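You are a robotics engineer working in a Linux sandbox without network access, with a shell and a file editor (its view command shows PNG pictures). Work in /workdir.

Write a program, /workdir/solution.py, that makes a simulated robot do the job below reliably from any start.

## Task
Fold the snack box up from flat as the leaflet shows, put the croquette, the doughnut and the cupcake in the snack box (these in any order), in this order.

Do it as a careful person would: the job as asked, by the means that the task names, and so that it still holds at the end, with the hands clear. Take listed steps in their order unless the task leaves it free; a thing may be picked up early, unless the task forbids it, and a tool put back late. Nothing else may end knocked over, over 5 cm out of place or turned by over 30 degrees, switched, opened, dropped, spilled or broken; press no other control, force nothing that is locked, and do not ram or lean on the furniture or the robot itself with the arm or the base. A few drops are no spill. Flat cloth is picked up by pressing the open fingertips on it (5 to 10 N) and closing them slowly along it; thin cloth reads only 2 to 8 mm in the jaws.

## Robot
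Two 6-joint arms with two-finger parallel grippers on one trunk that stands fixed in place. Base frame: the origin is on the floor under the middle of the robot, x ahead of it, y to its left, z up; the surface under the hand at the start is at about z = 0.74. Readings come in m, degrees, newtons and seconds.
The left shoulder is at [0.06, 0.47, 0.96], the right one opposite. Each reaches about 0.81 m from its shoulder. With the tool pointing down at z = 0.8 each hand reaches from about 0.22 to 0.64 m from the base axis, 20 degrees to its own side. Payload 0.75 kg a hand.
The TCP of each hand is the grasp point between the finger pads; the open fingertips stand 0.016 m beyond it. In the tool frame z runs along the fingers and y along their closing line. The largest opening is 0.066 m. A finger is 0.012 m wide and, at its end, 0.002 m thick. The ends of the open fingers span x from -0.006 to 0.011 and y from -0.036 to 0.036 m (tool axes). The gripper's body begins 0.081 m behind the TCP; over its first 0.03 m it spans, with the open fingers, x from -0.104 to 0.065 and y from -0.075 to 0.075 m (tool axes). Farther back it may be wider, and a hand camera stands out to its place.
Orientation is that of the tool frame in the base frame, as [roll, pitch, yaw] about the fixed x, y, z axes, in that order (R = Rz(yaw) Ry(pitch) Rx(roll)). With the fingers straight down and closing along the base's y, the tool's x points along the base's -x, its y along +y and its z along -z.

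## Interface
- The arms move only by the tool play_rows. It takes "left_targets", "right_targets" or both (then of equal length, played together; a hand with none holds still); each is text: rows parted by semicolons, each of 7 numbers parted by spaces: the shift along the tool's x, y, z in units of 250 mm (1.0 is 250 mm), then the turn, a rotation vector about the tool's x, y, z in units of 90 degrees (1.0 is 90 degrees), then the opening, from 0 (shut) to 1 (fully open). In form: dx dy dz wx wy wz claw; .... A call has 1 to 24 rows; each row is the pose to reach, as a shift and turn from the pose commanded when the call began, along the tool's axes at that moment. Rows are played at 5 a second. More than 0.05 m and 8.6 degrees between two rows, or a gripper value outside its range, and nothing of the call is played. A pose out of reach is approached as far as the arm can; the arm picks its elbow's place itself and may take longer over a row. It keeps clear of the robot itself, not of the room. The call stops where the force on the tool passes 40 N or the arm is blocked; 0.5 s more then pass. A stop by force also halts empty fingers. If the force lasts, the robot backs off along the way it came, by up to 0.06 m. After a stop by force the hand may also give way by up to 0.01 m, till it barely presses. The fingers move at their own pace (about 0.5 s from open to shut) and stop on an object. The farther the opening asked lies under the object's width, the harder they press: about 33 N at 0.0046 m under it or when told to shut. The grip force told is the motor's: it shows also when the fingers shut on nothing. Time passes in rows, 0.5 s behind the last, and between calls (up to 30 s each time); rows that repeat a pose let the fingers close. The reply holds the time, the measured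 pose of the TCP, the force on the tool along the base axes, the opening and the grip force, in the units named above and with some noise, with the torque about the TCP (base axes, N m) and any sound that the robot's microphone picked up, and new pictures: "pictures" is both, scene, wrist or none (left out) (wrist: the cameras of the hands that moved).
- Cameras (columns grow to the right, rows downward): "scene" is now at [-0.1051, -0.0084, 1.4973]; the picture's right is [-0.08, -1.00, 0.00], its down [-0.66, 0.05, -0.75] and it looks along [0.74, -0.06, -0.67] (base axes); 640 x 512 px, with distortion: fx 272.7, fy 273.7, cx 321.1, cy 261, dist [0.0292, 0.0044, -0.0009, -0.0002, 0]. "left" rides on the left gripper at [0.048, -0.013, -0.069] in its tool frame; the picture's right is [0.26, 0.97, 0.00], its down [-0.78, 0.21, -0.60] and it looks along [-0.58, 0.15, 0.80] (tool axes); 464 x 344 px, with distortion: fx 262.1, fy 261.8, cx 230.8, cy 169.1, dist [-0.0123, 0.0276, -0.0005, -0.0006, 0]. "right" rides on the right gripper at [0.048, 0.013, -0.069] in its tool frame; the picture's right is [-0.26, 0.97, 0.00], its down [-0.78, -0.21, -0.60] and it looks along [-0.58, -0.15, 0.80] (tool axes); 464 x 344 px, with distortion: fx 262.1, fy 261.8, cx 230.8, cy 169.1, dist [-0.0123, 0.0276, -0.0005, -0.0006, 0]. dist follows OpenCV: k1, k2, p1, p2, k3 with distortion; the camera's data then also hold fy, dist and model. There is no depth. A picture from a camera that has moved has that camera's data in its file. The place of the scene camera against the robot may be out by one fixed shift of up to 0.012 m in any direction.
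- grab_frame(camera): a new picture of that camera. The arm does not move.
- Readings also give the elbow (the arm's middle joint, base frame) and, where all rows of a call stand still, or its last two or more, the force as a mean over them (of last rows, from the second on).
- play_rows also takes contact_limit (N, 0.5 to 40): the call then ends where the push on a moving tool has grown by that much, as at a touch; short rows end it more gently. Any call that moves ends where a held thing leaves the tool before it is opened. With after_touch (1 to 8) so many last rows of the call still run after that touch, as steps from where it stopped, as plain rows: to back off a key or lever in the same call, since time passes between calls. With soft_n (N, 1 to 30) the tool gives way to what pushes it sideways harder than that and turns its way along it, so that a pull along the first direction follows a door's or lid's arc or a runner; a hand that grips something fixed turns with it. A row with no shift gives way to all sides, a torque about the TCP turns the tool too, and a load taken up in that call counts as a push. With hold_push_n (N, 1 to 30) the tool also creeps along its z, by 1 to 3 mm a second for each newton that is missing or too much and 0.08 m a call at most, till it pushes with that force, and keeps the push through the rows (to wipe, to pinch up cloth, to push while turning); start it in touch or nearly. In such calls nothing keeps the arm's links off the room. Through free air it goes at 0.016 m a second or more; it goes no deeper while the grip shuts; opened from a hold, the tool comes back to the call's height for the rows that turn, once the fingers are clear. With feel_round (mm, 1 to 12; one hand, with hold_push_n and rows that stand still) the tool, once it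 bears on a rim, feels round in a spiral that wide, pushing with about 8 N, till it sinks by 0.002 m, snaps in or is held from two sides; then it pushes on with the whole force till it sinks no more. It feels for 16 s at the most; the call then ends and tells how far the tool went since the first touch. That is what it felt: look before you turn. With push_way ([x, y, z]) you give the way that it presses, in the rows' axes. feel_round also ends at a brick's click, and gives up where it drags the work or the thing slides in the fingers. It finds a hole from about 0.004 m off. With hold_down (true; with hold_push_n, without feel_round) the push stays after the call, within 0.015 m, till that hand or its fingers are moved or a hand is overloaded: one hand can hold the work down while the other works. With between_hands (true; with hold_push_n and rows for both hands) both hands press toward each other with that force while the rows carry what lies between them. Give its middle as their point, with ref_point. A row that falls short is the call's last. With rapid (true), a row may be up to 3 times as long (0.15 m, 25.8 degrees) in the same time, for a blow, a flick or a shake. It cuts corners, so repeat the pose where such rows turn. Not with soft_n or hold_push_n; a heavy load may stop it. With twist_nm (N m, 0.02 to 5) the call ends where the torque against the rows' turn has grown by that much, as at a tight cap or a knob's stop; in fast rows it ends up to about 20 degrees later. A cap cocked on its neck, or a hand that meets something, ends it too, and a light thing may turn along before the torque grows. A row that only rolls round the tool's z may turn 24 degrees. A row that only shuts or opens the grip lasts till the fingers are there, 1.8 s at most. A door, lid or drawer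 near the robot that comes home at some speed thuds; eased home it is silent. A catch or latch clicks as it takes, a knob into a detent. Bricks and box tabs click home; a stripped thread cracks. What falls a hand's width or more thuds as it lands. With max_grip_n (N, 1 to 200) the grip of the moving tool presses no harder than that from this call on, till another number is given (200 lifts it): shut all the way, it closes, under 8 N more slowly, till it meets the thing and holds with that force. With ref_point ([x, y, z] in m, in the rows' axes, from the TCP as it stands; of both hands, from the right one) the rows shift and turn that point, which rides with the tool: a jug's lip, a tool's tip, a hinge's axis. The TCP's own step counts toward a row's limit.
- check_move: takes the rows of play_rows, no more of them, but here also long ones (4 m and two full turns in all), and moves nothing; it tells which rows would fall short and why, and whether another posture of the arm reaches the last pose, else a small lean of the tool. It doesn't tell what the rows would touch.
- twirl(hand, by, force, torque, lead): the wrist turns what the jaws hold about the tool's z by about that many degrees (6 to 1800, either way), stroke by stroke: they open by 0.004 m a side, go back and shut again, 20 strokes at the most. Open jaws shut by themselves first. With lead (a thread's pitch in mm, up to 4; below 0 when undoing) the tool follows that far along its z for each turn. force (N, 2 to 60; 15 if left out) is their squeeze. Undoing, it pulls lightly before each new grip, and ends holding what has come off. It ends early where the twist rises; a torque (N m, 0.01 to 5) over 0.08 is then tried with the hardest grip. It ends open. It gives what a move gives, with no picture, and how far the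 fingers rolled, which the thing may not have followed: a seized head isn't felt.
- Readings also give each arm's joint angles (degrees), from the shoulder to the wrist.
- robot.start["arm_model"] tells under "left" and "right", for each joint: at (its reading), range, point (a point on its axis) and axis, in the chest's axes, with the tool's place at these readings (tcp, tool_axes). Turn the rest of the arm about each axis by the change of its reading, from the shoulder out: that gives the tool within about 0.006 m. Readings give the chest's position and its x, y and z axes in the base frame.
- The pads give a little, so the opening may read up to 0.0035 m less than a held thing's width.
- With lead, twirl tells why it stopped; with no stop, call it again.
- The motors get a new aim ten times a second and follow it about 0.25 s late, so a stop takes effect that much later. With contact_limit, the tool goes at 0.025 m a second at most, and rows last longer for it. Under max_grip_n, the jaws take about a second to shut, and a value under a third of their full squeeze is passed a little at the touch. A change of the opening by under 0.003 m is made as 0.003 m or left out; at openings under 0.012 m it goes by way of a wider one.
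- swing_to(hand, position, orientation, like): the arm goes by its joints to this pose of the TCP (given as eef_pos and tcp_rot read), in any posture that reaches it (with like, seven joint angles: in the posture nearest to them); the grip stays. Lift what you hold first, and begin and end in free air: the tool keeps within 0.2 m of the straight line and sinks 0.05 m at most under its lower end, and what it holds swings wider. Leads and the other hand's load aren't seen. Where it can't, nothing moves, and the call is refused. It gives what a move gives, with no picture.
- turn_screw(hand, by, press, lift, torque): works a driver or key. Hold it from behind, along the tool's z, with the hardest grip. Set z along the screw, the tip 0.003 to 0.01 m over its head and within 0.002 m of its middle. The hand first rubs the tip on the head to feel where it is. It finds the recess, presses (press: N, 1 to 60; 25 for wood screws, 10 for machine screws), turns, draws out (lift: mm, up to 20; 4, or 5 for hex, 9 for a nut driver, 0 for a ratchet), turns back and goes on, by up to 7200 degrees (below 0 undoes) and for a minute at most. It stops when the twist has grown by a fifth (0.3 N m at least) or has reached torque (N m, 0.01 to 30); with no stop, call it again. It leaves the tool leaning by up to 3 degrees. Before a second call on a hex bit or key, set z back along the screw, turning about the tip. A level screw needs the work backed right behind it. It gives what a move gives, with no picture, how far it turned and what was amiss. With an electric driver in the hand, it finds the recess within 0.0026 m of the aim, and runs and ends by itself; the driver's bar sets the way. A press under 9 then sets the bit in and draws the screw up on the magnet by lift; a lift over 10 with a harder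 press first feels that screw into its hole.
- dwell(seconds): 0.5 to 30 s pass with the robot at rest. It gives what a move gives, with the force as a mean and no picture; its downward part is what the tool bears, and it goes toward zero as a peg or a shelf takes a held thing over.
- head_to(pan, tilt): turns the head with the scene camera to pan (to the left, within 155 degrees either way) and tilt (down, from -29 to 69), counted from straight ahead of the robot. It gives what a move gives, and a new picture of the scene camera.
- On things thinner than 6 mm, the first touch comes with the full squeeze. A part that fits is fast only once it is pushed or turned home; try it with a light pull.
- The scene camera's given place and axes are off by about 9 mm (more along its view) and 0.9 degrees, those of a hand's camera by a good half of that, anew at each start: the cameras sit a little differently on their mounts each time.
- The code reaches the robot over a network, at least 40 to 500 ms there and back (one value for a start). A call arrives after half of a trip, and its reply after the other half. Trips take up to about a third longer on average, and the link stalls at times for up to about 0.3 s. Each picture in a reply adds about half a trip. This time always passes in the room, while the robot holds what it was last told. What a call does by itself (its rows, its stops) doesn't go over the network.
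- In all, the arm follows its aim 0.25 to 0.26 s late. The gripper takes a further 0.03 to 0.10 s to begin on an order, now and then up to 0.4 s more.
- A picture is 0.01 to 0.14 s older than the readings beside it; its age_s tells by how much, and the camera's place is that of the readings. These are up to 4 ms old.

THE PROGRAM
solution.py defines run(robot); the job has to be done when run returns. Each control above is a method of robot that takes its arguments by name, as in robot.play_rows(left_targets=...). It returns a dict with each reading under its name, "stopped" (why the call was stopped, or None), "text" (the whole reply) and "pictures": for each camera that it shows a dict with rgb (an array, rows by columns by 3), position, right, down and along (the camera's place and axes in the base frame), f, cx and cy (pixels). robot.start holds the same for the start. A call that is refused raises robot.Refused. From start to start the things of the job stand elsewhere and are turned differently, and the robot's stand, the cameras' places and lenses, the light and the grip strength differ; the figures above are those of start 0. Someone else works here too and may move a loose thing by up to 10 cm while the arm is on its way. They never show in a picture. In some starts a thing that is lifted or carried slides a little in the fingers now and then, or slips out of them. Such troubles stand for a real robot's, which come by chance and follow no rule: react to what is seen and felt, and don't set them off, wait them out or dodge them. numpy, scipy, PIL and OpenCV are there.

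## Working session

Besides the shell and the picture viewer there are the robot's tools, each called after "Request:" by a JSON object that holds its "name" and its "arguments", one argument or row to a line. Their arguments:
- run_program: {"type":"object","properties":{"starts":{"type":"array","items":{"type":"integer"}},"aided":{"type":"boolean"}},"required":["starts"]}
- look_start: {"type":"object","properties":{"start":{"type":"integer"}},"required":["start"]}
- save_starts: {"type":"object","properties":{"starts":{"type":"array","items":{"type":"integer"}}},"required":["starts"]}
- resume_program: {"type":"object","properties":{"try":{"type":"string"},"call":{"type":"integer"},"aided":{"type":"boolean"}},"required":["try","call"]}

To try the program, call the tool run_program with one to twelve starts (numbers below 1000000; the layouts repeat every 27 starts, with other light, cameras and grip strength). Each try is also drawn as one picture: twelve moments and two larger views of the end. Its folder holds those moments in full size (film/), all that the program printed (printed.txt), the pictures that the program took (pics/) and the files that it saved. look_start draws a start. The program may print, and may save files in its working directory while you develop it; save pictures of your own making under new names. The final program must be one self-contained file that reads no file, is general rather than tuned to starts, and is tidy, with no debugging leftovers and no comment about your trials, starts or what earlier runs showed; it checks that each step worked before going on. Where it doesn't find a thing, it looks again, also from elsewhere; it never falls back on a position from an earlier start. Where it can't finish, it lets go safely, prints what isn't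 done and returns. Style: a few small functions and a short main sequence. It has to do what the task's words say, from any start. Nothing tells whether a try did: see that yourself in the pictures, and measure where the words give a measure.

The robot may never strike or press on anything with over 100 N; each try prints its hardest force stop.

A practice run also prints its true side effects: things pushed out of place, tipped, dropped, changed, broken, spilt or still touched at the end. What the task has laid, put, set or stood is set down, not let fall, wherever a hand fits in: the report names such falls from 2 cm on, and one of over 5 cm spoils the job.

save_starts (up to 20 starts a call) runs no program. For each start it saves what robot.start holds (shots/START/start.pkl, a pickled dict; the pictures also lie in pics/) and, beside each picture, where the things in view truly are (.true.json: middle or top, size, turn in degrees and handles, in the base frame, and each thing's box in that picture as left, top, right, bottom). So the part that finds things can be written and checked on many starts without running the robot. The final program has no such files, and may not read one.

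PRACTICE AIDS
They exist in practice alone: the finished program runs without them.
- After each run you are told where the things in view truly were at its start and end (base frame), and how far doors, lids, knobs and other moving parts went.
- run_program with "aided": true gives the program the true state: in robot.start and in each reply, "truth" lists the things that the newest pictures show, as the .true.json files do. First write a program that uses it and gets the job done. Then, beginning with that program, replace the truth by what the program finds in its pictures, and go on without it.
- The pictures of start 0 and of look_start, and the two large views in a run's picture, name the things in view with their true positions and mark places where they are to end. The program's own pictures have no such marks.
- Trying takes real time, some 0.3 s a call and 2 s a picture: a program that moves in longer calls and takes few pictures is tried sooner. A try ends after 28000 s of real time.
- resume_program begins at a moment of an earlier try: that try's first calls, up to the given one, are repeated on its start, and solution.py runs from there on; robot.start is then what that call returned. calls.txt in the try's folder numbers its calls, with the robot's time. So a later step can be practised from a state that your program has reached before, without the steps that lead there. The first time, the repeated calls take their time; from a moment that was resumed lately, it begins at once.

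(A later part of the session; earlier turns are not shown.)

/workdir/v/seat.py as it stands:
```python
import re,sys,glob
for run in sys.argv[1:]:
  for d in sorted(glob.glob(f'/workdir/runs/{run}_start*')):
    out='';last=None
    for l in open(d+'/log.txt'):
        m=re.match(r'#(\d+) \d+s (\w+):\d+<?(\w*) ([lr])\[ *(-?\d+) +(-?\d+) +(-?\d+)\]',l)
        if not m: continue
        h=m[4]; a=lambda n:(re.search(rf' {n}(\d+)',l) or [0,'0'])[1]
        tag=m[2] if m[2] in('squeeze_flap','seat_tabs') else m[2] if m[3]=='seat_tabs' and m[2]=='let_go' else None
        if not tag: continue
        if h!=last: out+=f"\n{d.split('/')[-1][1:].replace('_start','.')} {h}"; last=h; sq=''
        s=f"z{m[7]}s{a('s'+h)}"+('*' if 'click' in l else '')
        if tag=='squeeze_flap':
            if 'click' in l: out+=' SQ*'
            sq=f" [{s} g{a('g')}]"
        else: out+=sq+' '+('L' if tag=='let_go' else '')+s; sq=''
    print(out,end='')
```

```bash
cd /workdir && cat src/c_hand.py src/d_walls.py
```

```text
# ---------------------------------------------------------------- hands

class Hand:
    """One arm. Its aim is the commanded (position, axes, claw); rise and twist correct its readings.

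    Both hands share the reply, which always holds the newest readings.
    """

    def __init__(self, robot, name, reply):
        self.robot, self.name, self.reply = robot, name, reply
        self.side = 1 if name == 'left' else -1
        self.shoulder = np.array([0.06, 0.47 * self.side, 0.96])
        self.rise, self.twist, self.spin, self.tilts = 0.0, np.eye(3), 0.0, [np.zeros(3)]
        self.clicks, self.load = 0, None
        self.aim = (*self.pose, 1.0)
        self.mount = calibrate(robot.start['pictures'][name], *self.read_pose)

    def read(self, key):
        return np.array(self.reply[f'{self.name}_{key}'], float)

    @property
    def read_pose(self):
        return self.read('eef_pos'), Rotation.from_euler('xyz', self.read('tcp_rot'), degrees=True).as_matrix()

    @property
    def pose(self):
        p, R = self.read_pose
        return p + UP * self.rise, self.twist @ R

    @property
    def gap(self):
        return float(self.read('opening'))

    @property
    def usual_twist(self):
        return turn(UP, self.spin) @ rotation(np.median(self.tilts, 0))

    def correct(self, rise, twist):
        p, R, claw = self.aim
        self.aim = p + UP * (rise - self.rise), twist @ self.twist.T @ R, claw
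        self.rise, self.twist = rise, twist

    def give(self, force):
        """How far the soft arm has to be commanded aside to push with this force; it is softest about its waist."""
        out = (self.pose[0] - self.shoulder) * LEVEL
        across = np.cross(UP, out)
        return force * 0.001 + across * (across @ force) * (1 / 48 - 0.001 / (out @ out))

    def sync(self):
        """Counts the next move from where the hand really is."""
        self.aim = (*self.pose, self.aim[2])

    def ease(self):
        """Counts the load as lag, so that the next move takes it off."""
        self.aim = (self.pose[0] - self.give(self.read('force')), *self.aim[1:])

    def move(self, *path, step=0.03, swing=8, **options):
        """Goes through waypoints (position, axes, claw), where None keeps a value; returns why it stopped early."""
        rows = [self.aim]
        for waypoint in path:
            p0, R0, c0 = start = rows[-1]
            p, R, claw = (old if new is None else new for old, new in zip(start, waypoint))
            w = turn_between(R0, R)
            count = 1 + int(max(length(p - p0) / step, length(w) / swing))
            rows += [(p0 + (p - p0) * t, R0 @ rotation(w * t), c0 + (claw - c0) * t)
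                     for t in np.arange(1, count + 1) / count]
        for first in range(1, len(rows), 22):
            why = self.play(rows[first:first + 22], options)
            row = re.search(r'in row (\d+)', why or '')
            if row and 'held thing' in why:
                rest = rows[min(first + int(row[1]), len(rows) - 1):]
                return self.move(*rest, step=step * 1.5, swing=swing, **options)
            if why:
                return why
        return None

    def play(self, rows, options):
        p0, R0, _ = self.aim
        numbers = [(*(R0.T @ self.twist @ (p - p0) / 0.25), *(turn_between(R0, R) / 90), np.clip(claw, 0, 1))
                   for p, R, claw in rows]
        text = ';'.join(' '.join(f'{number:.5f}' for number in row) for row in numbers)
        self.reply.update(self.robot.play_rows(**{self.name + '_targets': text}, **options))
        self.aim = rows[-1]
        self.clicks += self.reply['text'].count('click')
        if self.reply['stopped']:
            self.sync()
        return self.reply['stopped']

    def shift(self, by, **options):
        return self.move((self.aim[0] + by, None, None), **options)

    def grip(self, claw, rows, **options):
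        self.move(*[(None, None, claw)] * rows, **options)

    def pressing(self, force):
        """The options for rows that press down with this force."""
        return dict(hold_push_n=force, push_way=(self.aim[1].T @ self.twist @ -UP).tolist())

    def press(self, force, rows, **options):
        self.move(*[STAY] * rows, **self.pressing(force), **options)

    def wait(self, seconds):
        self.reply.update(self.robot.dwell(seconds=seconds))

    def settle(self, p, R, claw, tolerance=0.0015, **options):
        """Goes to a pose in free air and takes out the arm's lag."""
        self.move((p, R, claw), **options)
        for _ in range(3):
            if length(self.pose[0] - p) < tolerance and length(turn_between(self.pose[1], R)) < 1.5:
                break
            self.sync()
            self.move((p, R, claw), **options)

    def follow(self, path, most=0.014, gain=0.6, lag=np.inf, relief=None):
        """Keeps to a path against a load, leading it by no more than most; tells whether it got to the end.

        It gives up where the hand lags its aim by more than lag, and steps aside by relief where it jams.
        """
        lead = np.zeros(3)
        for p, R, claw in path:
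            stopped = self.move((p + lead, R, claw), STAY, step=0.006, swing=4)
            if stopped or length(p + lead - self.pose[0]) > lag:
                return False
            lead = lead + gain * (p - self.pose[0])
            lead *= most / max(most, length(lead))
            for _ in range(3):
                if relief is not None and self.read('force')[2] > 13:
                    self.move((self.aim[0] + relief, None, None), STAY, STAY)
                    lead = lead + relief
        return True

    def let_go(self, claw=0.4):
        for _ in range(3):
            p, R = self.pose
            if not self.move((p, None, claw), STAY, (p - R[:, 2] * 0.04 + UP * 0.04, None, claw), step=0.015):
                break
        self.sync()

    def park(self):
        self.move((np.array([0.33, 0.38 * self.side, 0.98]), down(X, (-Y * self.side, 20)), 1))

    def view(self, target, R, distance):
        """Puts the hand's camera this far from a target, and takes its picture and the head's."""
        eye, axes = self.mount
        self.move((target - R @ (axes @ unit([0, -0.12, 1]) * distance + eye), R, 1))
        self.move(STAY, pictures='both')
        p, R = self.read_pose
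        return View(self.reply['pictures'][self.name], p, self.usual_twist @ R, self.mount, self.gap)

    def snap(self):
        self.move(STAY, pictures='wrist')
        return View(self.reply['pictures'][self.name], *self.pose, self.mount, self.gap)

    def blobs(self):
        """Balls that cover the gripper, for what it hides in a picture."""
        (p, R), half = self.pose, self.gap / 2
        sizes = (0, 0.015 + half), (0.03, 0.025 + half), (0.06, 0.04 + half), (0.13, 0.095), (0.2, 0.06)
        return [(p - R[:, 2] * back, size) for back, size in sizes]


# ---------------------------------------------------------------- measuring the box

def find_blank(robot):
    for pan in (None, 10, -10, 25):
        reply = robot.grab_frame(camera='scene') if pan is None else robot.head_to(pan=pan, tilt=50)
        x, _, share = fit_box(head_view(reply), Box([0.42, 0.1, 0]), [], 0.3, 90)
        if share > 0.5:
            return Box(x[:3])
    raise Failed('the flat box is not to be seen')


def look(hand, box, R, offset, free=(), guesses=(), holder=None, distance=0.25):
    """Measures the box from above. That also shows the hand's true height and tilt; the head gives the yaw."""
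    for higher, shift, least in (0, 0.04, 0.75), (0.05, 0.12, 0.7), (0.025, 0.06, 0.62), (0.07, 0.12, 0.53):
        view = hand.view(box.centre + offset, R, distance + higher)
        view.blobs = holder.blobs() if holder else []
        x, creases, share = best_fit(view, box, free, guesses, shift, 250 * shift)
        if share < least:
            continue
        box.place, box.creases = x[:3].copy(), creases
        seen, _, share = fit_box(head_view(hand.reply, filter(None, (hand, holder))), box, [], 0.035, 10)
        spin = seen[2] - x[2] if share > 0.4 else 0
        box.place = np.r_[(view.p + turn(UP, spin) @ (box.centre - view.p))[:2], x[2] + spin]
        hand.correct(x[3], turn(UP, spin) @ rotation(x[4:7]) @ hand.usual_twist)
        hand.spin += spin
        hand.tilts.append(np.median(hand.tilts, 0) + x[4:7])
        return view, x
    raise Failed('the box is not to be seen')


def seen_by_head(hand, box, expected):
    """The box's x, y and yaw as the head camera has them, or None; the expected place is preferred."""
    view = head_view(hand.robot.grab_frame(camera='scene'), [hand])
    near, wide = (fit_box(view, Box(expected, box.creases), [], shift, yaw) for shift, yaw in ((0, 3), (0.11, 15)))
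    x, _, share = wide if wide[2] > near[2] + 0.15 else near
    return x[:3] if share > 0.45 else None


# ---------------------------------------------------------------- the long walls

def touch_down(hand, point, R, claw, toward=None, clearance=0):
    p = tip_at(point, R, claw, toward)[0]
    hand.move((p + UP * (clearance + 0.07), R, claw))
    hand.settle(p + UP * (clearance + 0.014), R, claw)
    if not hand.shift(-UP * (clearance + 0.04), contact_limit=5):
        raise Failed('the table is not where it should be')


def drag(hand, box, to):
    """Slides the blank with the fingertips pressed on its floor."""
    spot, way = box.centre + box.left * 0.06, np.r_[to - box.place[:2], 0]
    touch_down(hand, spot, down(-box.left), 0)
    hand.press(8, 4)
    hand.move((hand.aim[0] + way * Y, None, None), (hand.aim[0] + way, None, None), step=0.01, **hand.pressing(8))
    hand.ease()
    box.place[:2] += (hand.pose[0] - spot)[:2]
    hand.move((hand.pose[0] + UP * 0.08, None, None), step=0.015)
    hand.sync()


def pin_floor(hand, box, side, margin, force):
    """One fingertip presses on the floor and pulls till the blank yields; the hand then tilts till the other one
    stands on the table, a margin outside the wall's edge. Returns the inner tip's place and the tilt."""
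    out, rest, tilt = side * box.far, box.creases['wall', side], -4
    inner = box.centre + out * (HALF_WIDTH + WALL_HEIGHT * cos(rest) + margin - JAWS)
    touch_down(hand, inner, down(-box.left, (-out, tilt)), 1, -out, WALL_HEIGHT * sin(rest))
    hand.press(force, 6)
    start = hand.pose[0]
    for pull in (3, 5, 7, 9, 11, 13):
        aim = hand.aim[0] + 0.8 * hand.give(hand.read('force') * LEVEL - out * pull)
        hand.move((aim, None, None), STAY, STAY, step=0.005, **hand.pressing(force))
        if (start - hand.pose[0]) @ out > 0.003:
            break
    inner, torque = hand.aim[0] + tip(hand.aim[1], 1, -out), hand.read('wrist_torque')
    while tilt < 14 and (hand.read('wrist_torque') - torque) @ np.cross(out, UP) < 0.35:
        tilt += 1
        hand.move(tip_at(inner, down(-box.left, (-out, tilt)), 1, -out), STAY, **hand.pressing(force))
    return inner - out * 0.002, tilt


def lever_wall(hand, box, side, margin):
    """With the floor pinned, the jaws squeeze the flat wall's edge and tilt to lift it; returns the true margin.

    The jaws stay wider than the wall, since a fingertip that slides into the crease can get wedged there.
    """
    out = side * box.far
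    squeeze, force, creep = (17, 21, 0.0003) if box.creases['wall', side] < 6 else (12, 16, 0)
    inner, tilt = pin_floor(hand, box, side, margin, force)
    p = inner - tip(down(-box.left, (-out, tilt)), 1 - margin / JAWS, -out)
    hand.move((p, None, 0.62), STAY, STAY, max_grip_n=squeeze, **hand.pressing(force))
    found = JAWS - hand.gap if hand.gap > 0.045 else None
    for deg in (9, 18, 27):
        if found is None or hand.gap < max(0.0486, JAWS - found - 0.008):
            break
        R = down(-box.left, (-out, tilt - deg))
        if hand.move((inner - out * deg * creep - tip(R, hand.gap / JAWS, -out), R, 0.725), STAY, swing=1.5,
                     step=0.008, max_grip_n=squeeze - (deg - 8) * 0.28, **hand.pressing(force)):
            break
    hand.ease()
    hand.wait(3)
    p, R = hand.pose
    inner = p + tip(R, hand.gap / JAWS, -out)
    hand.move((p, R, None), tip_at(inner + UP * 0.004, R, 1, -out),
              tip_at(inner + UP * 0.07, down(-box.left), 1, -out), step=0.01)
    hand.sync()
    box.creases['wall', side] += 8
    return found


def about_crease(hand, crease, out, deg):
    """The waypoints that turn the hand inward about a long wall's crease."""
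    p, R, _ = hand.aim
    turns = (turn(np.cross(out, UP), part) for part in np.linspace(0, deg, 9))
    return [(crease + Q @ (p - crease), Q @ R, None) for Q in turns]


def grab_wall(hand, box, side, R, offset=0):
    """Shuts the jaws on the faces of a steep wall."""
    out = side * box.far
    p = arc(box.centre + offset + out * HALF_WIDTH + UP * HALF_CARD, out, UP, box.creases['wall', side], 0.033)
    hand.move((p - R[:, 2] * 0.06 + UP * 0.04, R, 0.9))
    hand.settle(p - R[:, 2] * 0.06, R, 0.9)
    hand.settle(p, R, 0.9, step=0.015)
    hand.move(*[(None, None, claw) for claw in (0.7, 0.5, 0.3, 0.15, 0, 0, 0)], max_grip_n=200)


def scoop_wall(hand, box, side, R, tilt, margin):
    """The jaws close on a partly raised wall while they rise with its edge; where they stall, they bend it on."""
    def edge(deg):
        return arc(box.centre + out * HALF_WIDTH, out, UP, deg, WALL_HEIGHT)

    out, rest = side * box.far, box.creases['wall', side]
    depth = WALL_HEIGHT * sin(rest)
    touch_down(hand, edge(rest) - UP * depth + out * margin, R, 1, out, depth)
    table = hand.pose[0][2] + tip(R, 1, out)[2]
    hand.press(4, 3)
    outer = hand.aim[0] + tip(R, 1, out) - out * (margin + depth * sin(tilt) / cos(tilt))
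    for part in np.split(np.linspace(rest, 90 - tilt if depth > 0.018 else rest + 25, 12), 4):
        path = []
        for deg in part:
            claw = 0.8 * depth * cos(deg + tilt) / sin(deg + tilt) / JAWS
            path += [tip_at(outer + edge(deg) - edge(rest), R, claw, out), STAY]
        hand.move(*path, max_grip_n=200, step=0.008, **hand.pressing(4))
    hand.grip(0, 4, **hand.pressing(4))
    hand.sync()
    if hand.gap > 0.0045:
        outer = hand.pose[0] + tip(R, hand.gap / JAWS, out)
        bent = np.degrees(np.arcsin(np.clip((depth + outer[2] - table) / WALL_HEIGHT, 0, 0.9))) - 5
        crease = outer * LEVEL + UP * TABLE + out * (depth * sin(tilt) - WALL_HEIGHT * cos(bent))
        path = about_crease(hand, crease, out, np.clip(68 - bent, 20, 45))
        hand.move(*path, swing=4, **hand.pressing(4))
        hand.wait(3)
        hand.move(*path[::-1], swing=4)
        box.creases['wall', side] = 33


def pinch_wall(hand, box, side, margin):
    """Tells whether the wall ends upright and flat between the jaws."""
    out, rest = side * box.far, box.creases['wall', side]
    tilt = min(20, 90 - rest) if rest > 50 else 15
    R = down(-box.left, (-out, tilt))
    if rest > 50:
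        grab_wall(hand, box, side, R)
        hand.press(4, 4)
        hand.sync()
    else:
        scoop_wall(hand, box, side, R, tilt, margin)
    if not holds_card(hand):
        return False
    crease = hand.pose[0] + R[:, 2] * (hand.pose[0][2] - TABLE - HALF_CARD) / cos(tilt)
    hand.move(*about_crease(hand, crease, out, tilt))
    box.place[:2] += out[:2] * ((crease - box.centre) @ out - HALF_WIDTH)
    box.creases['wall', side] = 90
    note_load(hand, box)
    return holds_card(hand)


def holds_card(hand, thickest=0.0045):
    return 0.001 < hand.gap < thickest


def note_load(hand, box):
    hand.load = hand.pose[0], hand.aim[1], box.place.copy()


def carry(hand, box, to, yaw=0):
    """Slides the box by its pinched wall."""
    p, R, place = hand.load
    Q = turn(UP, yaw - place[2])
    p = np.r_[to, TABLE] + Q @ (p - np.r_[place[:2], TABLE])
    hand.shift(UP * 0.012)
    hand.settle(p + UP * 0.006, Q @ R, 0, step=0.02, swing=5, tolerance=0.004)
    hand.press(5, 8)
    hand.ease()
    box.place = np.r_[to + (hand.pose[0] - p)[:2], yaw]
    note_load(hand, box)


def sprung_back(deg):
    """Where a long wall stays after it has been bent this far."""
    return 0.675 * (deg - 18)


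def overfold(hand, box, side, deg):
    """Card springs back, so the pinched wall is bent well past upright and kept there a while."""
    hand.sync()
    hand.shift(hand.give(-6 * UP))
    path = about_crease(hand, hand.aim[0] - UP * (hand.pose[0][2] - TABLE - HALF_CARD), side * box.far, deg - 90)
    hand.move(*path, step=0.01)
    hand.wait(6)
    hand.move(*path[::-1], step=0.01)
    box.creases['wall', side] = sprung_back(deg)


def fold_long_wall(hand, box, side, lifting_spot, folding_spot, deg):
    """Levers the wall up until the jaws can take it, then overfolds it to deg, looking before every step."""
    margin, walls = 0.009, [('wall', s) for s in SIDES]
    guesses = [{('wall', side): guess} for guess in (10, 35, 60, 85)]
    for _ in range(16):
        look(hand, box, down(-box.left), side * box.far * 0.065, walls, guesses)
        if box.creases['wall', side] > sprung_back(deg) - 11:
            return
        if length(box.place[:2] - lifting_spot) > 0.07:
            drag(hand, box, lifting_spot)
        elif box.creases['wall', side] < 17:
            found = lever_wall(hand, box, side, margin)
            margin = np.clip(margin + (0.004 if found is None else 0.009 - found), 0.002, 0.02)
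        elif pinch_wall(hand, box, side, margin + 0.001):
            carry(hand, box, folding_spot)
            if holds_card(hand):
                overfold(hand, box, side, deg)
            hand.let_go()
        else:
            hand.let_go(1)
    raise Failed('a long wall does not stay up')


def fold_long_walls(hand, box):
    """Draws the blank clear of the tray and folds its long walls; the second has less room to overfold."""
    folding_spot = np.array([max(box.place[0] - 0.04, 0.4), 0.31])
    look(hand, box, down(-box.left), box.left * 0.03, distance=0.3)
    lifting_spot = np.array([max(box.place[0] - 0.02, 0.4), 0.29 + 0.06 * min(box.far[1], 0)])
    drag(hand, box, lifting_spot)
    fold_long_wall(hand, box, -1, lifting_spot, folding_spot, 145)
    fold_long_wall(hand, box, 1, folding_spot, folding_spot, 127)


# ---------------------------------------------------------------- holding the box by its far wall

UPRIGHT = 88


def hold(hand, box):
    """Takes the far wall, with the gripper leaning away from the other hand's end."""
    away = hand.side * box.left
    higher, free = (0.06, []) if box.rigid else (0, [('wall', s) for s in SIDES])
    for _ in range(3):
        look(hand, box, down(-away, (-away, 35)), box.far * 0.03 + UP * higher, free)
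        away = hand.side * box.left
        grab_wall(hand, box, 1, down(-away, (-away, 35), (-box.far, 90 - box.creases['wall', 1])), away * 0.02)
        if holds_card(hand, 0.01):
            return note_load(hand, box)
        hand.let_go(1)
    raise Failed('the far wall does not get between the jaws')


def slide(hand, box, to, yaw=0):
    """Carries the held box to a place, and takes it again if it slips out."""
    for _ in range(3):
        if not holds_card(hand, 0.01):
            hand.let_go(1)
            hold(hand, box)
        carry(hand, box, to, yaw)
        if holds_card(hand, 0.01):
            return
    raise Failed('the box does not stay in the jaws')


def held_angle(hand, box):
    closing = hand.pose[1][:, 1]
    return 90 + np.degrees(np.arcsin(closing[2] * np.sign(closing @ box.far)))


def steady(hand, box, deg=UPRIGHT):
    """Sets the held wall to this angle, while it is still free, and presses the box on the table."""
    if not holds_card(hand, 0.01):
        slide(hand, box, box.place[:2].copy())
    for _ in range(3):
        hand.sync()
        if not box.rigid:
            path = about_crease(hand, hand.aim[0] * LEVEL + UP * TABLE, box.far, deg - held_angle(hand, box))
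            hand.move(path[-1], swing=4)
            box.creases['wall', 1] = deg
        hand.press(10, 8, hold_down=True)
        if box.rigid or abs(deg - held_angle(hand, box)) < 1:
            return
```

```bash
cd /workdir && cp dev_solution.py solution.py && sed -i "s/('squeeze_flap','seat_tabs')/('squeeze_flap','stroke_flap','press_flap')/; s/m\[3\]=='seat_tabs'/m[3]=='lock_flap'/" v/seat.py
```

```text
(no output)
```

Request:
{"name": "run_program", "arguments": {
  "starts": [1026,1027,1028,1029,1030,1031,1032,1033],
  "aided": true
}}

```text
start 1026: the program ran to its end; ended at 1016 s after 624 calls; force stops 0; side effects: none; picture: runs/089_start1026/film.png
truly, at the start (base frame, m): snack box middle [0.482, 0.097, 0.741], turned -136.0 degrees; croquette middle [0.579, -0.261, 0.759], turned -73.0 degrees; snack box inside top [0.485, 0.094, 0.743], turned -136.0 degrees; doughnut middle [0.498, -0.286, 0.756], turned -73.0 degrees; cupcake middle [0.414, -0.312, 0.763], turned -73.0 degrees; snack box right front ear middle [0.33, 0.075, 0.741], turned to 0.0 degrees (shut 90.0, open 0.0); snack box right outer wall middle [0.394, 0.012, 0.741], turned to 0.0 degrees (shut 90.0, open 0.0); snack box right wall top middle [0.374, -0.007, 0.741], turned to 0.0 degrees (shut 90.0, open 0.0); snack box right inner wall middle [0.355, -0.026, 0.741], turned to 0.0 degrees (shut 90.0, open 0.0); snack box front wall middle [0.419, 0.162, 0.741], turned to 0.0 degrees (shut 90.0, open 0.0); snack box right back ear middle [0.455, -0.053, 0.741], turned to 0.0 degrees (shut 90.0, open 0.0); cake tray middle [0.498, -0.286, 0.746], turned -73.0 degrees; snack box back wall middle [0.545, 0.032, 0.741], turned to 0.0 degrees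 (shut 90.0, open 0.0); snack box left front ear middle [0.509, 0.248, 0.741], turned to 0.0 degrees (shut 90.0, open 0.0); snack box left outer wall middle [0.57, 0.183, 0.741], turned to 0.0 degrees (shut 90.0, open 0.0); snack box left wall top middle [0.589, 0.202, 0.741], turned to 0.0 degrees (shut 90.0, open 0.0)
truly, at the end (base frame, m): snack box middle [0.405, 0.039, 0.741], turned 177.0 degrees; croquette middle [0.4, 0.039, 0.758], turned -94.0 degrees; snack box inside top [0.404, 0.035, 0.743], turned 177.0 degrees; doughnut middle [0.345, 0.034, 0.755], turned -99.0 degrees; cupcake middle [0.455, 0.043, 0.762], turned -99.0 degrees; cake tray middle [0.498, -0.286, 0.746], turned -73.0 degrees; snack box front wall middle [0.408, 0.105, 0.766], turned to 89.5 degrees (shut 90.0, open 0.0); snack box right wall top middle [0.309, 0.043, 0.79], turned to 90.1 degrees (shut 90.0, open 0.0); snack box right inner wall middle [0.313, 0.043, 0.766], turned to 89.0 degrees (shut 90.0, open 0.0); snack box right outer wall middle [0.306, 0.043, 0.766], turned to 89.4 degrees (shut 90.0, open 0.0); snack box left front ear middle [0.501, 0.072, 0.765], turned to 89.6 degrees (shut 90.0, open 0.0); snack box back wall middle [0.402, -0.028, 0.766], turned to 89.7 degrees (shut 90.0, open 0.0); snack box left wall top middle [0.5, 0.034, 0.789], turned to 92.0 degrees (shut 90.0, open 0.0); snack box left inner wall middle [0.496, 0.035, 0.766], turned to 87.2 degrees (shut 90.0, open 0.0); snack box left outer wall middle [0.503, 0.034, 0.766], turned to 89.4 degrees (shut 90.0, open 0.0)
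truly, parts that move: snack box right front ear turns from 90 (shut) to 0 (open) degrees: 0 at the start, -16.1 to 139.5 on the way, 89.5 at the end; snack box right outer wall turns from 90 (shut) to 0 (open) degrees: 0 at the start, 0 to 90.8 on the way, 89.4 at the end; snack box right wall top turns from 90 (shut) to 0 (open) degrees: 0 at the start, 0 to 99.5 on the way, 90.1 at the end; snack box right inner wall turns from 90 (shut) to 0 (open) degrees: 0 at the start, 0 to 98.6 on the way, 89 at the end; snack box front wall turns from 90 (shut) to 0 (open) degrees: 0 at the start, 0 to 143.8 on the way, 89.5 at the end; snack box right back ear turns from 90 (shut) to 0 (open) degrees: 0 at the start, 0 to 140.3 on the way, 89.6 at the end; snack box back wall turns from 90 (shut) to 0 (open) degrees: 0 at the start, 0 to 129 on the way, 89.7 at the end; snack box left front ear turns from 90 (shut) to 0 (open) degrees: 0 at the start, -16.1 to 143.5 on the way, 89.6 at the end

start 1027: the program ran to its end; ended at 1211 s after 777 calls; force stops 3, the hardest at 40 N; side effects: none; picture: runs/089_start1027/film.png
truly, at the start (base frame, m): snack box middle [0.386, 0.157, 0.741], turned -69.0 degrees; croquette middle [0.473, -0.162, 0.759], turned -86.0 degrees; snack box inside top [0.39, 0.158, 0.743], turned -69.0 degrees; doughnut middle [0.388, -0.167, 0.756], turned -86.0 degrees; cupcake middle [0.3, -0.174, 0.763], turned -86.0 degrees; snack box left outer wall middle [0.342, 0.271, 0.741], turned to 0.0 degrees (shut 90.0, open 0.0); snack box front wall middle [0.302, 0.124, 0.741], turned to 0.0 degrees (shut 90.0, open 0.0); snack box back wall middle [0.471, 0.189, 0.741], turned to 0.0 degrees (shut 90.0, open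 0.0); snack box left wall top middle [0.333, 0.297, 0.741], turned to 0.0 degrees (shut 90.0, open 0.0); snack box left front ear middle [0.258, 0.241, 0.741], turned to 0.0 degrees (shut 90.0, open 0.0); snack box left back ear middle [0.425, 0.305, 0.741], turned to 0.0 degrees (shut 90.0, open 0.0); snack box left inner wall middle [0.323, 0.322, 0.741], turned to 0.0 degrees (shut 90.0, open 0.0); snack box right outer wall middle [0.43, 0.043, 0.741], turned to 0.0 degrees (shut 90.0, open 0.0); snack box right front ear middle [0.347, 0.009, 0.741], turned to 0.0 degrees (shut 90.0, open 0.0); snack box right wall top middle [0.44, 0.017, 0.741], turned to 0.0 degrees (shut 90.0, open 0.0); snack box right back ear middle [0.514, 0.073, 0.741], turned to 0.0 degrees (shut 90.0, open 0.0)
truly, at the end (base frame, m): snack box middle [0.39, 0.038, 0.741], turned 177.0 degrees; croquette middle [0.383, 0.037, 0.758], turned -94.0 degrees; snack box inside top [0.389, 0.034, 0.743], turned 177.0 degrees; doughnut middle [0.442, 0.038, 0.755], turned -133.0 degrees; cupcake middle [0.335, 0.043, 0.762], turned -139.0 degrees; cake tray middle [0.388, -0.167, 0.746], turned -86.0 degrees; snack box front wall middle [0.393, 0.105, 0.766], turned to 89.5 degrees (shut 90.0, open 0.0); snack box right wall top middle [0.295, 0.043, 0.79], turned to 81.5 degrees (shut 90.0, open 0.0); snack box right inner wall middle [0.298, 0.043, 0.767], turned to 97.6 degrees (shut 90.0, open 0.0); snack box right outer wall middle [0.291, 0.043, 0.766], turned to 89.5 degrees (shut 90.0, open 0.0); snack box left front ear middle [0.487, 0.07, 0.765], turned to 89.6 degrees (shut 90.0, open 0.0); snack box leaflet middle [0.668, 0.185, 0.873], turned -88.0 degrees; snack box back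 wall middle [0.386, -0.028, 0.766], turned to 90.1 degrees (shut 90.0, open 0.0); snack box left wall top middle [0.485, 0.033, 0.79], turned to 81.5 degrees (shut 90.0, open 0.0); snack box left inner wall middle [0.481, 0.033, 0.767], turned to 97.5 degrees (shut 90.0, open 0.0); snack box left outer wall middle [0.488, 0.033, 0.766], turned to 89.5 degrees (shut 90.0, open 0.0)
truly, parts that move: snack box left outer wall turns from 90 (shut) to 0 (open) degrees: 0 at the start, 0 to 90.6 on the way, 89.5 at the end; snack box front wall turns from 90 (shut) to 0 (open) degrees: 0 at the start, 0 to 146.8 on the way, 89.5 at the end; snack box back wall turns from 90 (shut) to 0 (open) degrees: 0 at the start, 0 to 124.8 on the way, 90.1 at the end; snack box left wall top turns from 90 (shut) to 0 (open) degrees: 0 at the start, -0.2 to 99.8 on the way, 81.5 at the end; snack box left front ear turns from 90 (shut) to 0 (open) degrees: 0 at the start, -23.9 to 131 on the way, 89.6 at the end; snack box left back ear turns from 90 (shut) to 0 (open) degrees: 0 at the start, 0 to 147.4 on the way, 89.6 at the end; snack box left inner wall turns from 90 (shut) to 0 (open) degrees: 0 at the start, -0.1 to 106.5 on the way, 97.5 at the end; snack box right outer wall turns from 90 (shut) to 0 (open) degrees: 0 at the start, -5.4 to 90.7 on the way, 89.5 at the end

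start 1028: the program ran to its end; ended at 1013 s after 596 calls; force stops 0; side effects: none; picture: runs/089_start1028/film.png
truly, at the start (base frame, m): snack box middle [0.42, 0.098, 0.741], turned -82.0 degrees; croquette middle [0.436, -0.241, 0.759], turned 42.0 degrees; snack box inside top [0.424, 0.099, 0.743], turned -82.0 degrees; doughnut middle [0.493, -0.305, 0.756], turned 42.0 degrees; cupcake middle [0.551, -0.371, 0.763], turned 42.0 degrees; cake tray middle [0.493, -0.305, 0.746], turned 42.0 degrees; snack box front wall middle [0.331, 0.086, 0.741], turned to 0.0 degrees (shut 90.0, open 0.0); snack box right front ear middle [0.349, -0.037, 0.741], turned to 0.0 degrees (shut 90.0, open 0.0); snack box right outer wall middle [0.437, -0.023, 0.741], turned to 0.0 degrees (shut 90.0, open 0.0); snack box right wall top middle [0.441, -0.05, 0.741], turned to 0.0 degrees (shut 90.0, open 0.0); snack box right inner wall middle [0.445, -0.077, 0.741], turned to 0.0 degrees (shut 90.0, open 0.0); snack box back wall middle [0.51, 0.111, 0.741], turned to 0.0 degrees (shut 90.0, open 0.0); snack box left front ear middle [0.315, 0.209, 0.741], turned to 0.0 degrees (shut 90.0, open 0.0); snack box right back ear middle [0.526, -0.013, 0.741], turned to 0.0 degrees (shut 90.0, open 0.0); snack box left outer wall middle [0.404, 0.219, 0.741], turned to 0.0 degrees (shut 90.0, open 0.0); snack box left wall top middle [0.4, 0.247, 0.741], turned to 0.0 degrees (shut 90.0, open 0.0)
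truly, at the end (base frame, m): snack box middle [0.37, 0.052, 0.741], turned -179.0 degrees; croquette middle [0.366, 0.042, 0.758], turned 92.0 degrees; snack box inside top [0.37, 0.048, 0.743], turned -179.0 degrees; doughnut middle [0.422, 0.054, 0.755], turned 22.0 degrees; cupcake middle [0.31, 0.05, 0.762], turned 31.0 degrees; cake tray middle [0.492, -0.305, 0.746], turned 42.0 degrees; snack box front wall middle [0.368, 0.119, 0.766], turned to 89.5 degrees (shut 90.0, open 0.0); snack box left front ear middle [0.464, 0.092, 0.765], turned to 89.6 degrees (shut 90.0, open 0.0); snack box right wall top middle [0.274, 0.05, 0.79], turned to 90.5 degrees (shut 90.0, open 0.0); snack box right inner wall middle [0.278, 0.05, 0.766], turned to 88.7 degrees (shut 90.0, open 0.0); snack box right outer wall middle [0.271, 0.049, 0.766], turned to 89.4 degrees (shut 90.0, open 0.0); snack box left wall top middle [0.465, 0.054, 0.79], turned to 90.5 degrees (shut 90.0, open 0.0); snack box left inner wall middle [0.461, 0.054, 0.766], turned to 88.6 degrees (shut 90.0, open 0.0); snack box left outer wall middle [0.468, 0.054, 0.766], turned to 89.4 degrees (shut 90.0, open 0.0); snack box back wall middle [0.371, -0.014, 0.766], turned to 90.2 degrees (shut 90.0, open 0.0)
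truly, parts that move: snack box front wall turns from 90 (shut) to 0 (open) degrees: 0 at the start, 0 to 141.9 on the way, 89.5 at the end; snack box right front ear turns from 90 (shut) to 0 (open) degrees: 0 at the start, -11.4 to 137.4 on the way, 89.6 at the end; snack box right outer wall turns from 90 (shut) to 0 (open) degrees: 0 at the start, 0 to 91.3 on the way, 89.4 at the end; snack box right wall top turns from 90 (shut) to 0 (open) degrees: 0 at the start, -0.1 to 99.4 on the way, 90.5 at the end; snack box right inner wall turns from 90 (shut) to 0 (open) degrees: 0 at the start, 0 to 107.8 on the way, 88.7 at the end; snack box back wall turns from 90 (shut) to 0 (open) degrees: 0 at the start, 0 to 130 on the way, 90.2 at the end; snack box left front ear turns from 90 (shut) to 0 (open) degrees: 0 at the start, -11.4 to 136.8 on the way, 89.6 at the end; snack box right back ear turns from 90 (shut) to 0 (open) degrees: 0 at the start, -0.1 to 135.2 on the way, 89.6 at the end

start 1029: the program ran to its end; ended at 1190 s after 748 calls; force stops 4, the hardest at 40 N; side effects: none; picture: runs/089_start1029/film.png
truly, at the start (base frame, m): snack box middle [0.355, 0.101, 0.741], turned 69.0 degrees; croquette middle [0.458, -0.357, 0.759], turned -43.0 degrees; snack box inside top [0.351, 0.103, 0.743], turned 69.0 degrees; doughnut middle [0.4, -0.419, 0.756], turned -43.0 degrees; cupcake middle [0.34, -0.483, 0.763], turned -43.0 degrees; snack box left outer wall middle [0.311, -0.013, 0.741], turned to 0.0 degrees (shut 90.0, open 0.0); snack box left wall top middle [0.301, -0.039, 0.741], turned to 0.0 degrees (shut 90.0, open 0.0); snack box left front ear middle [0.394, -0.047, 0.741], turned to 0.0 degrees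 (shut 90.0, open 0.0); snack box left inner wall middle [0.292, -0.064, 0.741], turned to 0.0 degrees (shut 90.0, open 0.0); snack box front wall middle [0.44, 0.069, 0.741], turned to 0.0 degrees (shut 90.0, open 0.0); snack box left back ear middle [0.227, 0.017, 0.741], turned to 0.0 degrees (shut 90.0, open 0.0); snack box back wall middle [0.27, 0.134, 0.741], turned to 0.0 degrees (shut 90.0, open 0.0); cake tray middle [0.4, -0.419, 0.746], turned -43.0 degrees; snack box right outer wall middle [0.399, 0.216, 0.741], turned to 0.0 degrees (shut 90.0, open 0.0); snack box right front ear middle [0.483, 0.186, 0.741], turned to 0.0 degrees (shut 90.0, open 0.0); snack box leaflet middle [0.65, 0.022, 0.873], turned -92.0 degrees
truly, at the end (base frame, m): snack box middle [0.373, 0.049, 0.741], turned 1.0 degrees; croquette middle [0.367, 0.042, 0.758], turned 95.0 degrees; snack box inside top [0.373, 0.053, 0.743], turned 1.0 degrees; doughnut middle [0.421, 0.057, 0.755], turned -48.0 degrees; cupcake middle [0.312, 0.048, 0.762], turned -43.0 degrees; cake tray middle [0.4, -0.419, 0.746], turned -43.0 degrees; snack box back wall middle [0.371, 0.116, 0.766], turned to 89.5 degrees (shut 90.0, open 0.0); snack box left wall top middle [0.277, 0.047, 0.79], turned to 81.4 degrees (shut 90.0, open 0.0); snack box right back ear middle [0.467, 0.088, 0.765], turned to 89.6 degrees (shut 90.0, open 0.0); snack box left inner wall middle [0.281, 0.047, 0.767], turned to 97.6 degrees (shut 90.0, open 0.0); snack box left outer wall middle [0.274, 0.047, 0.766], turned to 89.5 degrees (shut 90.0, open 0.0); snack box right wall top middle [0.468, 0.051, 0.79], turned to 88.0 degrees (shut 90.0, open 0.0); snack box right inner wall middle [0.464, 0.051, 0.766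], turned to 91.1 degrees (shut 90.0, open 0.0); snack box right outer wall middle [0.471, 0.051, 0.766], turned to 89.4 degrees (shut 90.0, open 0.0); snack box front wall middle [0.374, -0.017, 0.766], turned to 90.3 degrees (shut 90.0, open 0.0)
truly, parts that move: snack box left outer wall turns from 90 (shut) to 0 (open) degrees: 0 at the start, 0 to 90.9 on the way, 89.5 at the end; snack box left wall top turns from 90 (shut) to 0 (open) degrees: 0 at the start, -0.1 to 99.4 on the way, 81.4 at the end; snack box left front ear turns from 90 (shut) to 0 (open) degrees: 0 at the start, 0 to 142 on the way, 89.6 at the end; snack box left inner wall turns from 90 (shut) to 0 (open) degrees: 0 at the start, -0.1 to 101.3 on the way, 97.6 at the end; snack box front wall turns from 90 (shut) to 0 (open) degrees: 0 at the start, 0 to 127.8 on the way, 90.3 at the end; snack box left back ear turns from 90 (shut) to 0 (open) degrees: 0 at the start, -21.2 to 139 on the way, 89.6 at the end; snack box back wall turns from 90 (shut) to 0 (open) degrees: 0 at the start, 0 to 145.8 on the way, 89.5 at the end; snack box right outer wall turns from 90 (shut) to 0 (open) degrees: 0 at the start, 0 to 91 on the way, 89.4 at the end

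start 1030: the program ran to its end; ended at 1021 s after 668 calls; force stops 0; side effects: none; picture: runs/089_start1030/film.png
truly, at the start (base frame, m): snack box middle [0.435, 0.036, 0.741], turned 133.0 degrees; croquette middle [0.503, -0.386, 0.759], turned -82.0 degrees; snack box inside top [0.432, 0.033, 0.743], turned 133.0 degrees; doughnut middle [0.419, -0.397, 0.756], turned -82.0 degrees; cupcake middle [0.332, -0.408, 0.763], turned -82.0 degrees; cake tray middle [0.419, -0.397, 0.746], turned -82.0 degrees; snack box right back ear middle [0.285, 0.065, 0.741], turned to 0.0 degrees (shut 90.0, open 0.0); snack box back wall middle [0.369, -0.026, 0.741], turned to 0.0 degrees (shut 90.0, open 0.0); snack box right outer wall middle [0.351, 0.125, 0.741], turned to 0.0 degrees (shut 90.0, open 0.0); snack box right wall top middle [0.332, 0.145, 0.741], turned to 0.0 degrees (shut 90.0, open 0.0); snack box right inner wall middle [0.314, 0.165, 0.741], turned to 0.0 degrees (shut 90.0, open 0.0); snack box right front ear middle [0.415, 0.188, 0.741], turned to 0.0 degrees (shut 90.0, open 0.0); snack box left back ear middle [0.455, -0.115, 0.741], turned to 0.0 degrees (shut 90.0, open 0.0); snack box front wall middle [0.501, 0.098, 0.741], turned to 0.0 degrees (shut 90.0, open 0.0); snack box left outer wall middle [0.519, -0.053, 0.741], turned to 0.0 degrees (shut 90.0, open 0.0); snack box left wall top middle [0.537, -0.073, 0.741], turned to 0.0 degrees (shut 90.0, open 0.0)
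truly, at the end (base frame, m): snack box middle [0.39, 0.028, 0.741], turned -3.0 degrees; croquette middle [0.392, 0.021, 0.758], turned -94.0 degrees; snack box inside top [0.39, 0.032, 0.743], turned -3.0 degrees; doughnut middle [0.449, 0.026, 0.755], turned -93.0 degrees; cupcake middle [0.334, 0.028, 0.762], turned -95.0 degrees; cake tray middle [0.418, -0.397, 0.746], turned -82.0 degrees; snack box back wall middle [0.393, 0.095, 0.766], turned to 89.5 degrees (shut 90.0, open 0.0); snack box left wall top middle [0.294, 0.033, 0.79], turned to 86.3 degrees (shut 90.0, open 0.0); snack box front wall middle [0.386, -0.038, 0.766], turned to 89.9 degrees (shut 90.0, open 0.0); snack box left inner wall middle [0.298, 0.033, 0.766], turned to 92.8 degrees (shut 90.0, open 0.0); snack box left outer wall middle [0.291, 0.033, 0.766], turned to 89.4 degrees (shut 90.0, open 0.0); snack box right back ear middle [0.486, 0.06, 0.765], turned to 89.6 degrees (shut 90.0, open 0.0); snack box right wall top middle [0.485, 0.023, 0.79], turned to 84.4 degrees (shut 90.0, open 0.0); snack box right inner wall middle [0.481, 0.023, 0.767], turned to 94.7 degrees (shut 90.0, open 0.0); snack box right outer wall middle [0.488, 0.023, 0.766], turned to 89.4 degrees (shut 90.0, open 0.0)
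truly, parts that move: snack box right back ear turns from 90 (shut) to 0 (open) degrees: 0 at the start, -10.3 to 140.4 on the way, 89.6 at the end; snack box back wall turns from 90 (shut) to 0 (open) degrees: 0 at the start, 0 to 141.4 on the way, 89.5 at the end; snack box right outer wall turns from 90 (shut) to 0 (open) degrees: 0 at the start, 0 to 90.6 on the way, 89.4 at the end; snack box right wall top turns from 90 (shut) to 0 (open) degrees: 0 at the start, 0 to 100.1 on the way, 84.4 at the end; snack box right inner wall turns from 90 (shut) to 0 (open) degrees: 0 at the start, 0 to 108.4 on the way, 94.7 at the end; snack box right front ear turns from 90 (shut) to 0 (open) degrees: 0 at the start, 0 to 144.8 on the way, 89.6 at the end; snack box left back ear turns from 90 (shut) to 0 (open) degrees: 0 at the start, -10.3 to 135.7 on the way, 89.6 at the end; snack box front wall turns from 90 (shut) to 0 (open) degrees: 0 at the start, 0 to 127.8 on the way, 89.9 at the end

start 1031: the program ran to its end; ended at 1132 s after 638 calls; force stops 0; side effects: none; picture: runs/089_start1031/film.png
truly, at the start (base frame, m): snack box middle [0.481, 0.195, 0.741], turned -94.0 degrees; croquette middle [0.545, -0.131, 0.759], turned -33.0 degrees; snack box inside top [0.485, 0.195, 0.743], turned -94.0 degrees; doughnut middle [0.499, -0.202, 0.756], turned -33.0 degrees; cupcake middle [0.451, -0.276, 0.763], turned -33.0 degrees; cake tray middle [0.499, -0.202, 0.746], turned -33.0 degrees; snack box right inner wall middle [0.47, 0.018, 0.741], turned to 0.0 degrees (shut 90.0, open 0.0); snack box right front ear middle [0.384, 0.076, 0.741], turned to 0.0 degrees (shut 90.0, open 0.0); snack box right wall top middle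 [0.471, 0.045, 0.741], turned to 0.0 degrees (shut 90.0, open 0.0); snack box front wall middle [0.39, 0.2, 0.741], turned to 0.0 degrees (shut 90.0, open 0.0); snack box right outer wall middle [0.473, 0.073, 0.741], turned to 0.0 degrees (shut 90.0, open 0.0); snack box right back ear middle [0.562, 0.065, 0.741], turned to 0.0 degrees (shut 90.0, open 0.0); snack box left front ear middle [0.399, 0.324, 0.741], turned to 0.0 degrees (shut 90.0, open 0.0); snack box back wall middle [0.571, 0.189, 0.741], turned to 0.0 degrees (shut 90.0, open 0.0); snack box left outer wall middle [0.488, 0.317, 0.741], turned to 0.0 degrees (shut 90.0, open 0.0)
truly, at the end (base frame, m): snack box middle [0.395, 0.04, 0.741], turned 180.0 degrees; croquette middle [0.394, 0.036, 0.758], turned 93.0 degrees; snack box inside top [0.395, 0.036, 0.743], turned 180.0 degrees; doughnut middle [0.337, 0.037, 0.755], turned -64.0 degrees; cupcake middle [0.451, 0.045, 0.762], turned -55.0 degrees; cake tray middle [0.499, -0.202, 0.746], turned -33.0 degrees; snack box front wall middle [0.395, 0.107, 0.766], turned to 89.5 degrees (shut 90.0, open 0.0); snack box right wall top middle [0.3, 0.041, 0.79], turned to 90.1 degrees (shut 90.0, open 0.0); snack box right inner wall middle [0.304, 0.041, 0.766], turned to 89.0 degrees (shut 90.0, open 0.0); snack box right outer wall middle [0.297, 0.041, 0.766], turned to 89.4 degrees (shut 90.0, open 0.0); snack box left front ear middle [0.49, 0.077, 0.765], turned to 89.6 degrees (shut 90.0, open 0.0); snack box back wall middle [0.395, -0.026, 0.766], turned to 90.3 degrees (shut 90.0, open 0.0); snack box left wall top middle [0.49, 0.04, 0.79], turned to 82.3 degrees (shut 90.0, open 0.0); snack box left inner wall middle [0.487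, 0.04, 0.767], turned to 96.8 degrees (shut 90.0, open 0.0); snack box left outer wall middle [0.494, 0.04, 0.766], turned to 89.4 degrees (shut 90.0, open 0.0)
truly, parts that move: snack box right inner wall turns from 90 (shut) to 0 (open) degrees: 0 at the start, 0 to 104.6 on the way, 89 at the end; snack box right front ear turns from 90 (shut) to 0 (open) degrees: 0 at the start, -15.4 to 138.6 on the way, 89.5 at the end; snack box right wall top turns from 90 (shut) to 0 (open) degrees: 0 at the start, -0.1 to 99.3 on the way, 90.1 at the end; snack box front wall turns from 90 (shut) to 0 (open) degrees: 0 at the start, 0 to 143.7 on the way, 89.5 at the end; snack box right outer wall turns from 90 (shut) to 0 (open) degrees: 0 at the start, 0 to 90.9 on the way, 89.4 at the end; snack box right back ear turns from 90 (shut) to 0 (open) degrees: 0 at the start, 0 to 139.3 on the way, 89.6 at the end; snack box left front ear turns from 90 (shut) to 0 (open) degrees: 0 at the start, -15.4 to 138.9 on the way, 89.6 at the end; snack box back wall turns from 90 (shut) to 0 (open) degrees: 0 at the start, 0 to 125.5 on the way, 90.3 at the end

start 1032: the program ran to its end; ended at 986 s after 623 calls; force stops 0; side effects: none; picture: runs/089_start1032/film.png
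truly, at the start (base frame, m): snack box middle [0.392, 0.104, 0.741], turned -93.0 degrees; croquette middle [0.489, -0.305, 0.759], turned -103.0 degrees; snack box inside top [0.396, 0.104, 0.743], turned -93.0 degrees; doughnut middle [0.407, -0.285, 0.756], turned -103.0 degrees; cupcake middle [0.321, -0.265, 0.763], turned -103.0 degrees; cake tray middle [0.407, -0.285, 0.746], turned -103.0 degrees; snack box front wall middle [0.301, 0.109, 0.741], turned to 0.0 degrees (shut 90.0, open 0.0); snack box right front ear middle [0.295, -0.015, 0.741], turned to 0.0 degrees (shut 90.0, open 0.0); snack box right inner wall middle [0.381, -0.073, 0.741], turned to 0.0 degrees (shut 90.0, open 0.0); snack box right outer wall middle [0.384, -0.019, 0.741], turned to 0.0 degrees (shut 90.0, open 0.0); snack box left front ear middle [0.31, 0.233, 0.741], turned to 0.0 degrees (shut 90.0, open 0.0); snack box left outer wall middle [0.399, 0.226, 0.741], turned to 0.0 degrees (shut 90.0, open 0.0); snack box back wall middle [0.482, 0.098, 0.741], turned to 0.0 degrees (shut 90.0, open 0.0); snack box right wall top middle [0.383, -0.046, 0.741], turned to 0.0 degrees (shut 90.0, open 0.0); snack box left wall top middle [0.401, 0.253, 0.741], turned to 0.0 degrees (shut 90.0, open 0.0); snack box right back ear middle [0.473, -0.026, 0.741], turned to 0.0 degrees (shut 90.0, open 0.0)
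truly, at the end (base frame, m): snack box middle [0.38, 0.049, 0.741], turned -180.0 degrees; croquette middle [0.377, 0.044, 0.758], turned -89.0 degrees; snack box inside top [0.38, 0.045, 0.743], turned -180.0 degrees; doughnut middle [0.427, 0.052, 0.755], turned -130.0 degrees; cupcake middle [0.321, 0.049, 0.762], turned -142.0 degrees; cake tray middle [0.407, -0.285, 0.746], turned -103.0 degrees; snack box front wall middle [0.38, 0.115, 0.766], turned to 89.5 degrees (shut 90.0, open 0.0); snack box right wall top middle [0.285, 0.048, 0.79], turned to 90.1 degrees (shut 90.0, open 0.0); snack box left front ear middle [0.475, 0.087, 0.765], turned to 89.6 degrees (shut 90.0, open 0.0); snack box right inner wall middle [0.289, 0.048, 0.766], turned to 89.0 degrees (shut 90.0, open 0.0); snack box right outer wall middle [0.282, 0.048, 0.766], turned to 89.4 degrees (shut 90.0, open 0.0); snack box left wall top middle [0.475, 0.049, 0.79], turned to 86.8 degrees (shut 90.0, open 0.0); snack box left inner wall middle [0.472, 0.049, 0.766], turned to 92.3 degrees (shut 90.0, open 0.0); snack box left outer wall middle [0.479, 0.049, 0.766], turned to 89.4 degrees (shut 90.0, open 0.0); snack box back wall middle [0.381, -0.018, 0.766], turned to 90.3 degrees (shut 90.0, open 0.0)
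truly, parts that move: snack box front wall turns from 90 (shut) to 0 (open) degrees: 0 at the start, 0 to 142.6 on the way, 89.5 at the end; snack box right front ear turns from 90 (shut) to 0 (open) degrees: 0 at the start, -13 to 137.9 on the way, 89.6 at the end; snack box right inner wall turns from 90 (shut) to 0 (open) degrees: 0 at the start, 0 to 108.5 on the way, 89 at the end; snack box right outer wall turns from 90 (shut) to 0 (open) degrees: 0 at the start, 0 to 90.9 on the way, 89.4 at the end; snack box left front ear turns from 90 (shut) to 0 (open) degrees: 0 at the start, -13 to 136 on the way, 89.6 at the end; snack box left outer wall turns from 90 (shut) to 0 (open) degrees: 0 at the start, 0 to 90.6 on the way, 89.4 at the end; snack box back wall turns from 90 (shut) to 0 (open) degrees: 0 at the start, 0 to 128.3 on the way, 90.3 at the end; snack box right wall top turns from 90 (shut) to 0 (open) degrees: 0 at the start, -0.1 to 99.2 on the way, 90.1 at the end

start 1033: the program ran to its end; ended at 972 s after 649 calls; force stops 0; side effects: none; picture: runs/089_start1033/film.png
truly, at the start (base frame, m): snack box middle [0.327, 0.101, 0.741], turned -131.0 degrees; croquette middle [0.375, -0.237, 0.759], turned 59.0 degrees; snack box inside top [0.33, 0.098, 0.743], turned -131.0 degrees; doughnut middle [0.448, -0.281, 0.756], turned 59.0 degrees; cupcake middle [0.523, -0.326, 0.763], turned 59.0 degrees; cake tray middle [0.448, -0.281, 0.746], turned 59.0 degrees; snack box right outer wall middle [0.246, 0.009, 0.741], turned to 0.0 degrees (shut 90.0, open 0.0); snack box right wall top middle [0.228, -0.012, 0.741], turned to 0.0 degrees (shut 90.0, open 0.0); snack box front wall middle [0.258, 0.161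, 0.741], turned to 0.0 degrees (shut 90.0, open 0.0); snack box back wall middle [0.395, 0.041, 0.741], turned to 0.0 degrees (shut 90.0, open 0.0); snack box right back ear middle [0.312, -0.052, 0.741], turned to 0.0 degrees (shut 90.0, open 0.0); snack box right inner wall middle [0.21, -0.032, 0.741], turned to 0.0 degrees (shut 90.0, open 0.0); snack box left outer wall middle [0.407, 0.193, 0.741], turned to 0.0 degrees (shut 90.0, open 0.0); snack box left front ear middle [0.342, 0.253, 0.741], turned to 0.0 degrees (shut 90.0, open 0.0); snack box left back ear middle [0.476, 0.135, 0.741], turned to 0.0 degrees (shut 90.0, open 0.0); snack box left wall top middle [0.426, 0.213, 0.741], turned to 0.0 degrees (shut 90.0, open 0.0)
truly, at the end (base frame, m): snack box middle [0.402, 0.031, 0.741], turned 175.0 degrees; croquette middle [0.394, 0.033, 0.758], turned 87.0 degrees; snack box inside top [0.401, 0.027, 0.743], turned 175.0 degrees; doughnut middle [0.449, 0.03, 0.755], turned 32.0 degrees; cupcake middle [0.345, 0.036, 0.762], turned 40.0 degrees; cake tray middle [0.448, -0.281, 0.746], turned 59.0 degrees; snack box front wall middle [0.407, 0.097, 0.766], turned to 89.5 degrees (shut 90.0, open 0.0); snack box right wall top middle [0.307, 0.038, 0.79], turned to 89.2 degrees (shut 90.0, open 0.0); snack box right inner wall middle [0.311, 0.038, 0.766], turned to 89.9 degrees (shut 90.0, open 0.0); snack box right outer wall middle [0.304, 0.038, 0.766], turned to 89.4 degrees (shut 90.0, open 0.0); snack box back wall middle [0.396, -0.036, 0.766], turned to 90.3 degrees (shut 90.0, open 0.0); snack box left front ear middle [0.5, 0.06, 0.765], turned to 89.6 degrees (shut 90.0, open 0.0); snack box left wall top middle [0.497, 0.023, 0.79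], turned to 84.6 degrees (shut 90.0, open 0.0)
truly, parts that move: snack box right outer wall turns from 90 (shut) to 0 (open) degrees: 0 at the start, 0 to 91 on the way, 89.4 at the end; snack box right wall top turns from 90 (shut) to 0 (open) degrees: 0 at the start, -0.1 to 99.2 on the way, 89.2 at the end; snack box front wall turns from 90 (shut) to 0 (open) degrees: 0 at the start, 0 to 138 on the way, 89.5 at the end; snack box back wall turns from 90 (shut) to 0 (open) degrees: 0 at the start, 0 to 128.2 on the way, 90.3 at the end; snack box right back ear turns from 90 (shut) to 0 (open) degrees: 0 at the start, 0 to 139.2 on the way, 89.6 at the end; snack box right inner wall turns from 90 (shut) to 0 (open) degrees: 0 at the start, 0 to 99.9 on the way, 89.9 at the end; snack box left outer wall turns from 90 (shut) to 0 (open) degrees: 0 at the start, 0 to 90.6 on the way, 89.4 at the end; snack box left front ear turns from 90 (shut) to 0 (open) degrees: 0 at the start, -7.3 to 136.4 on the way, 89.6 at the end
```

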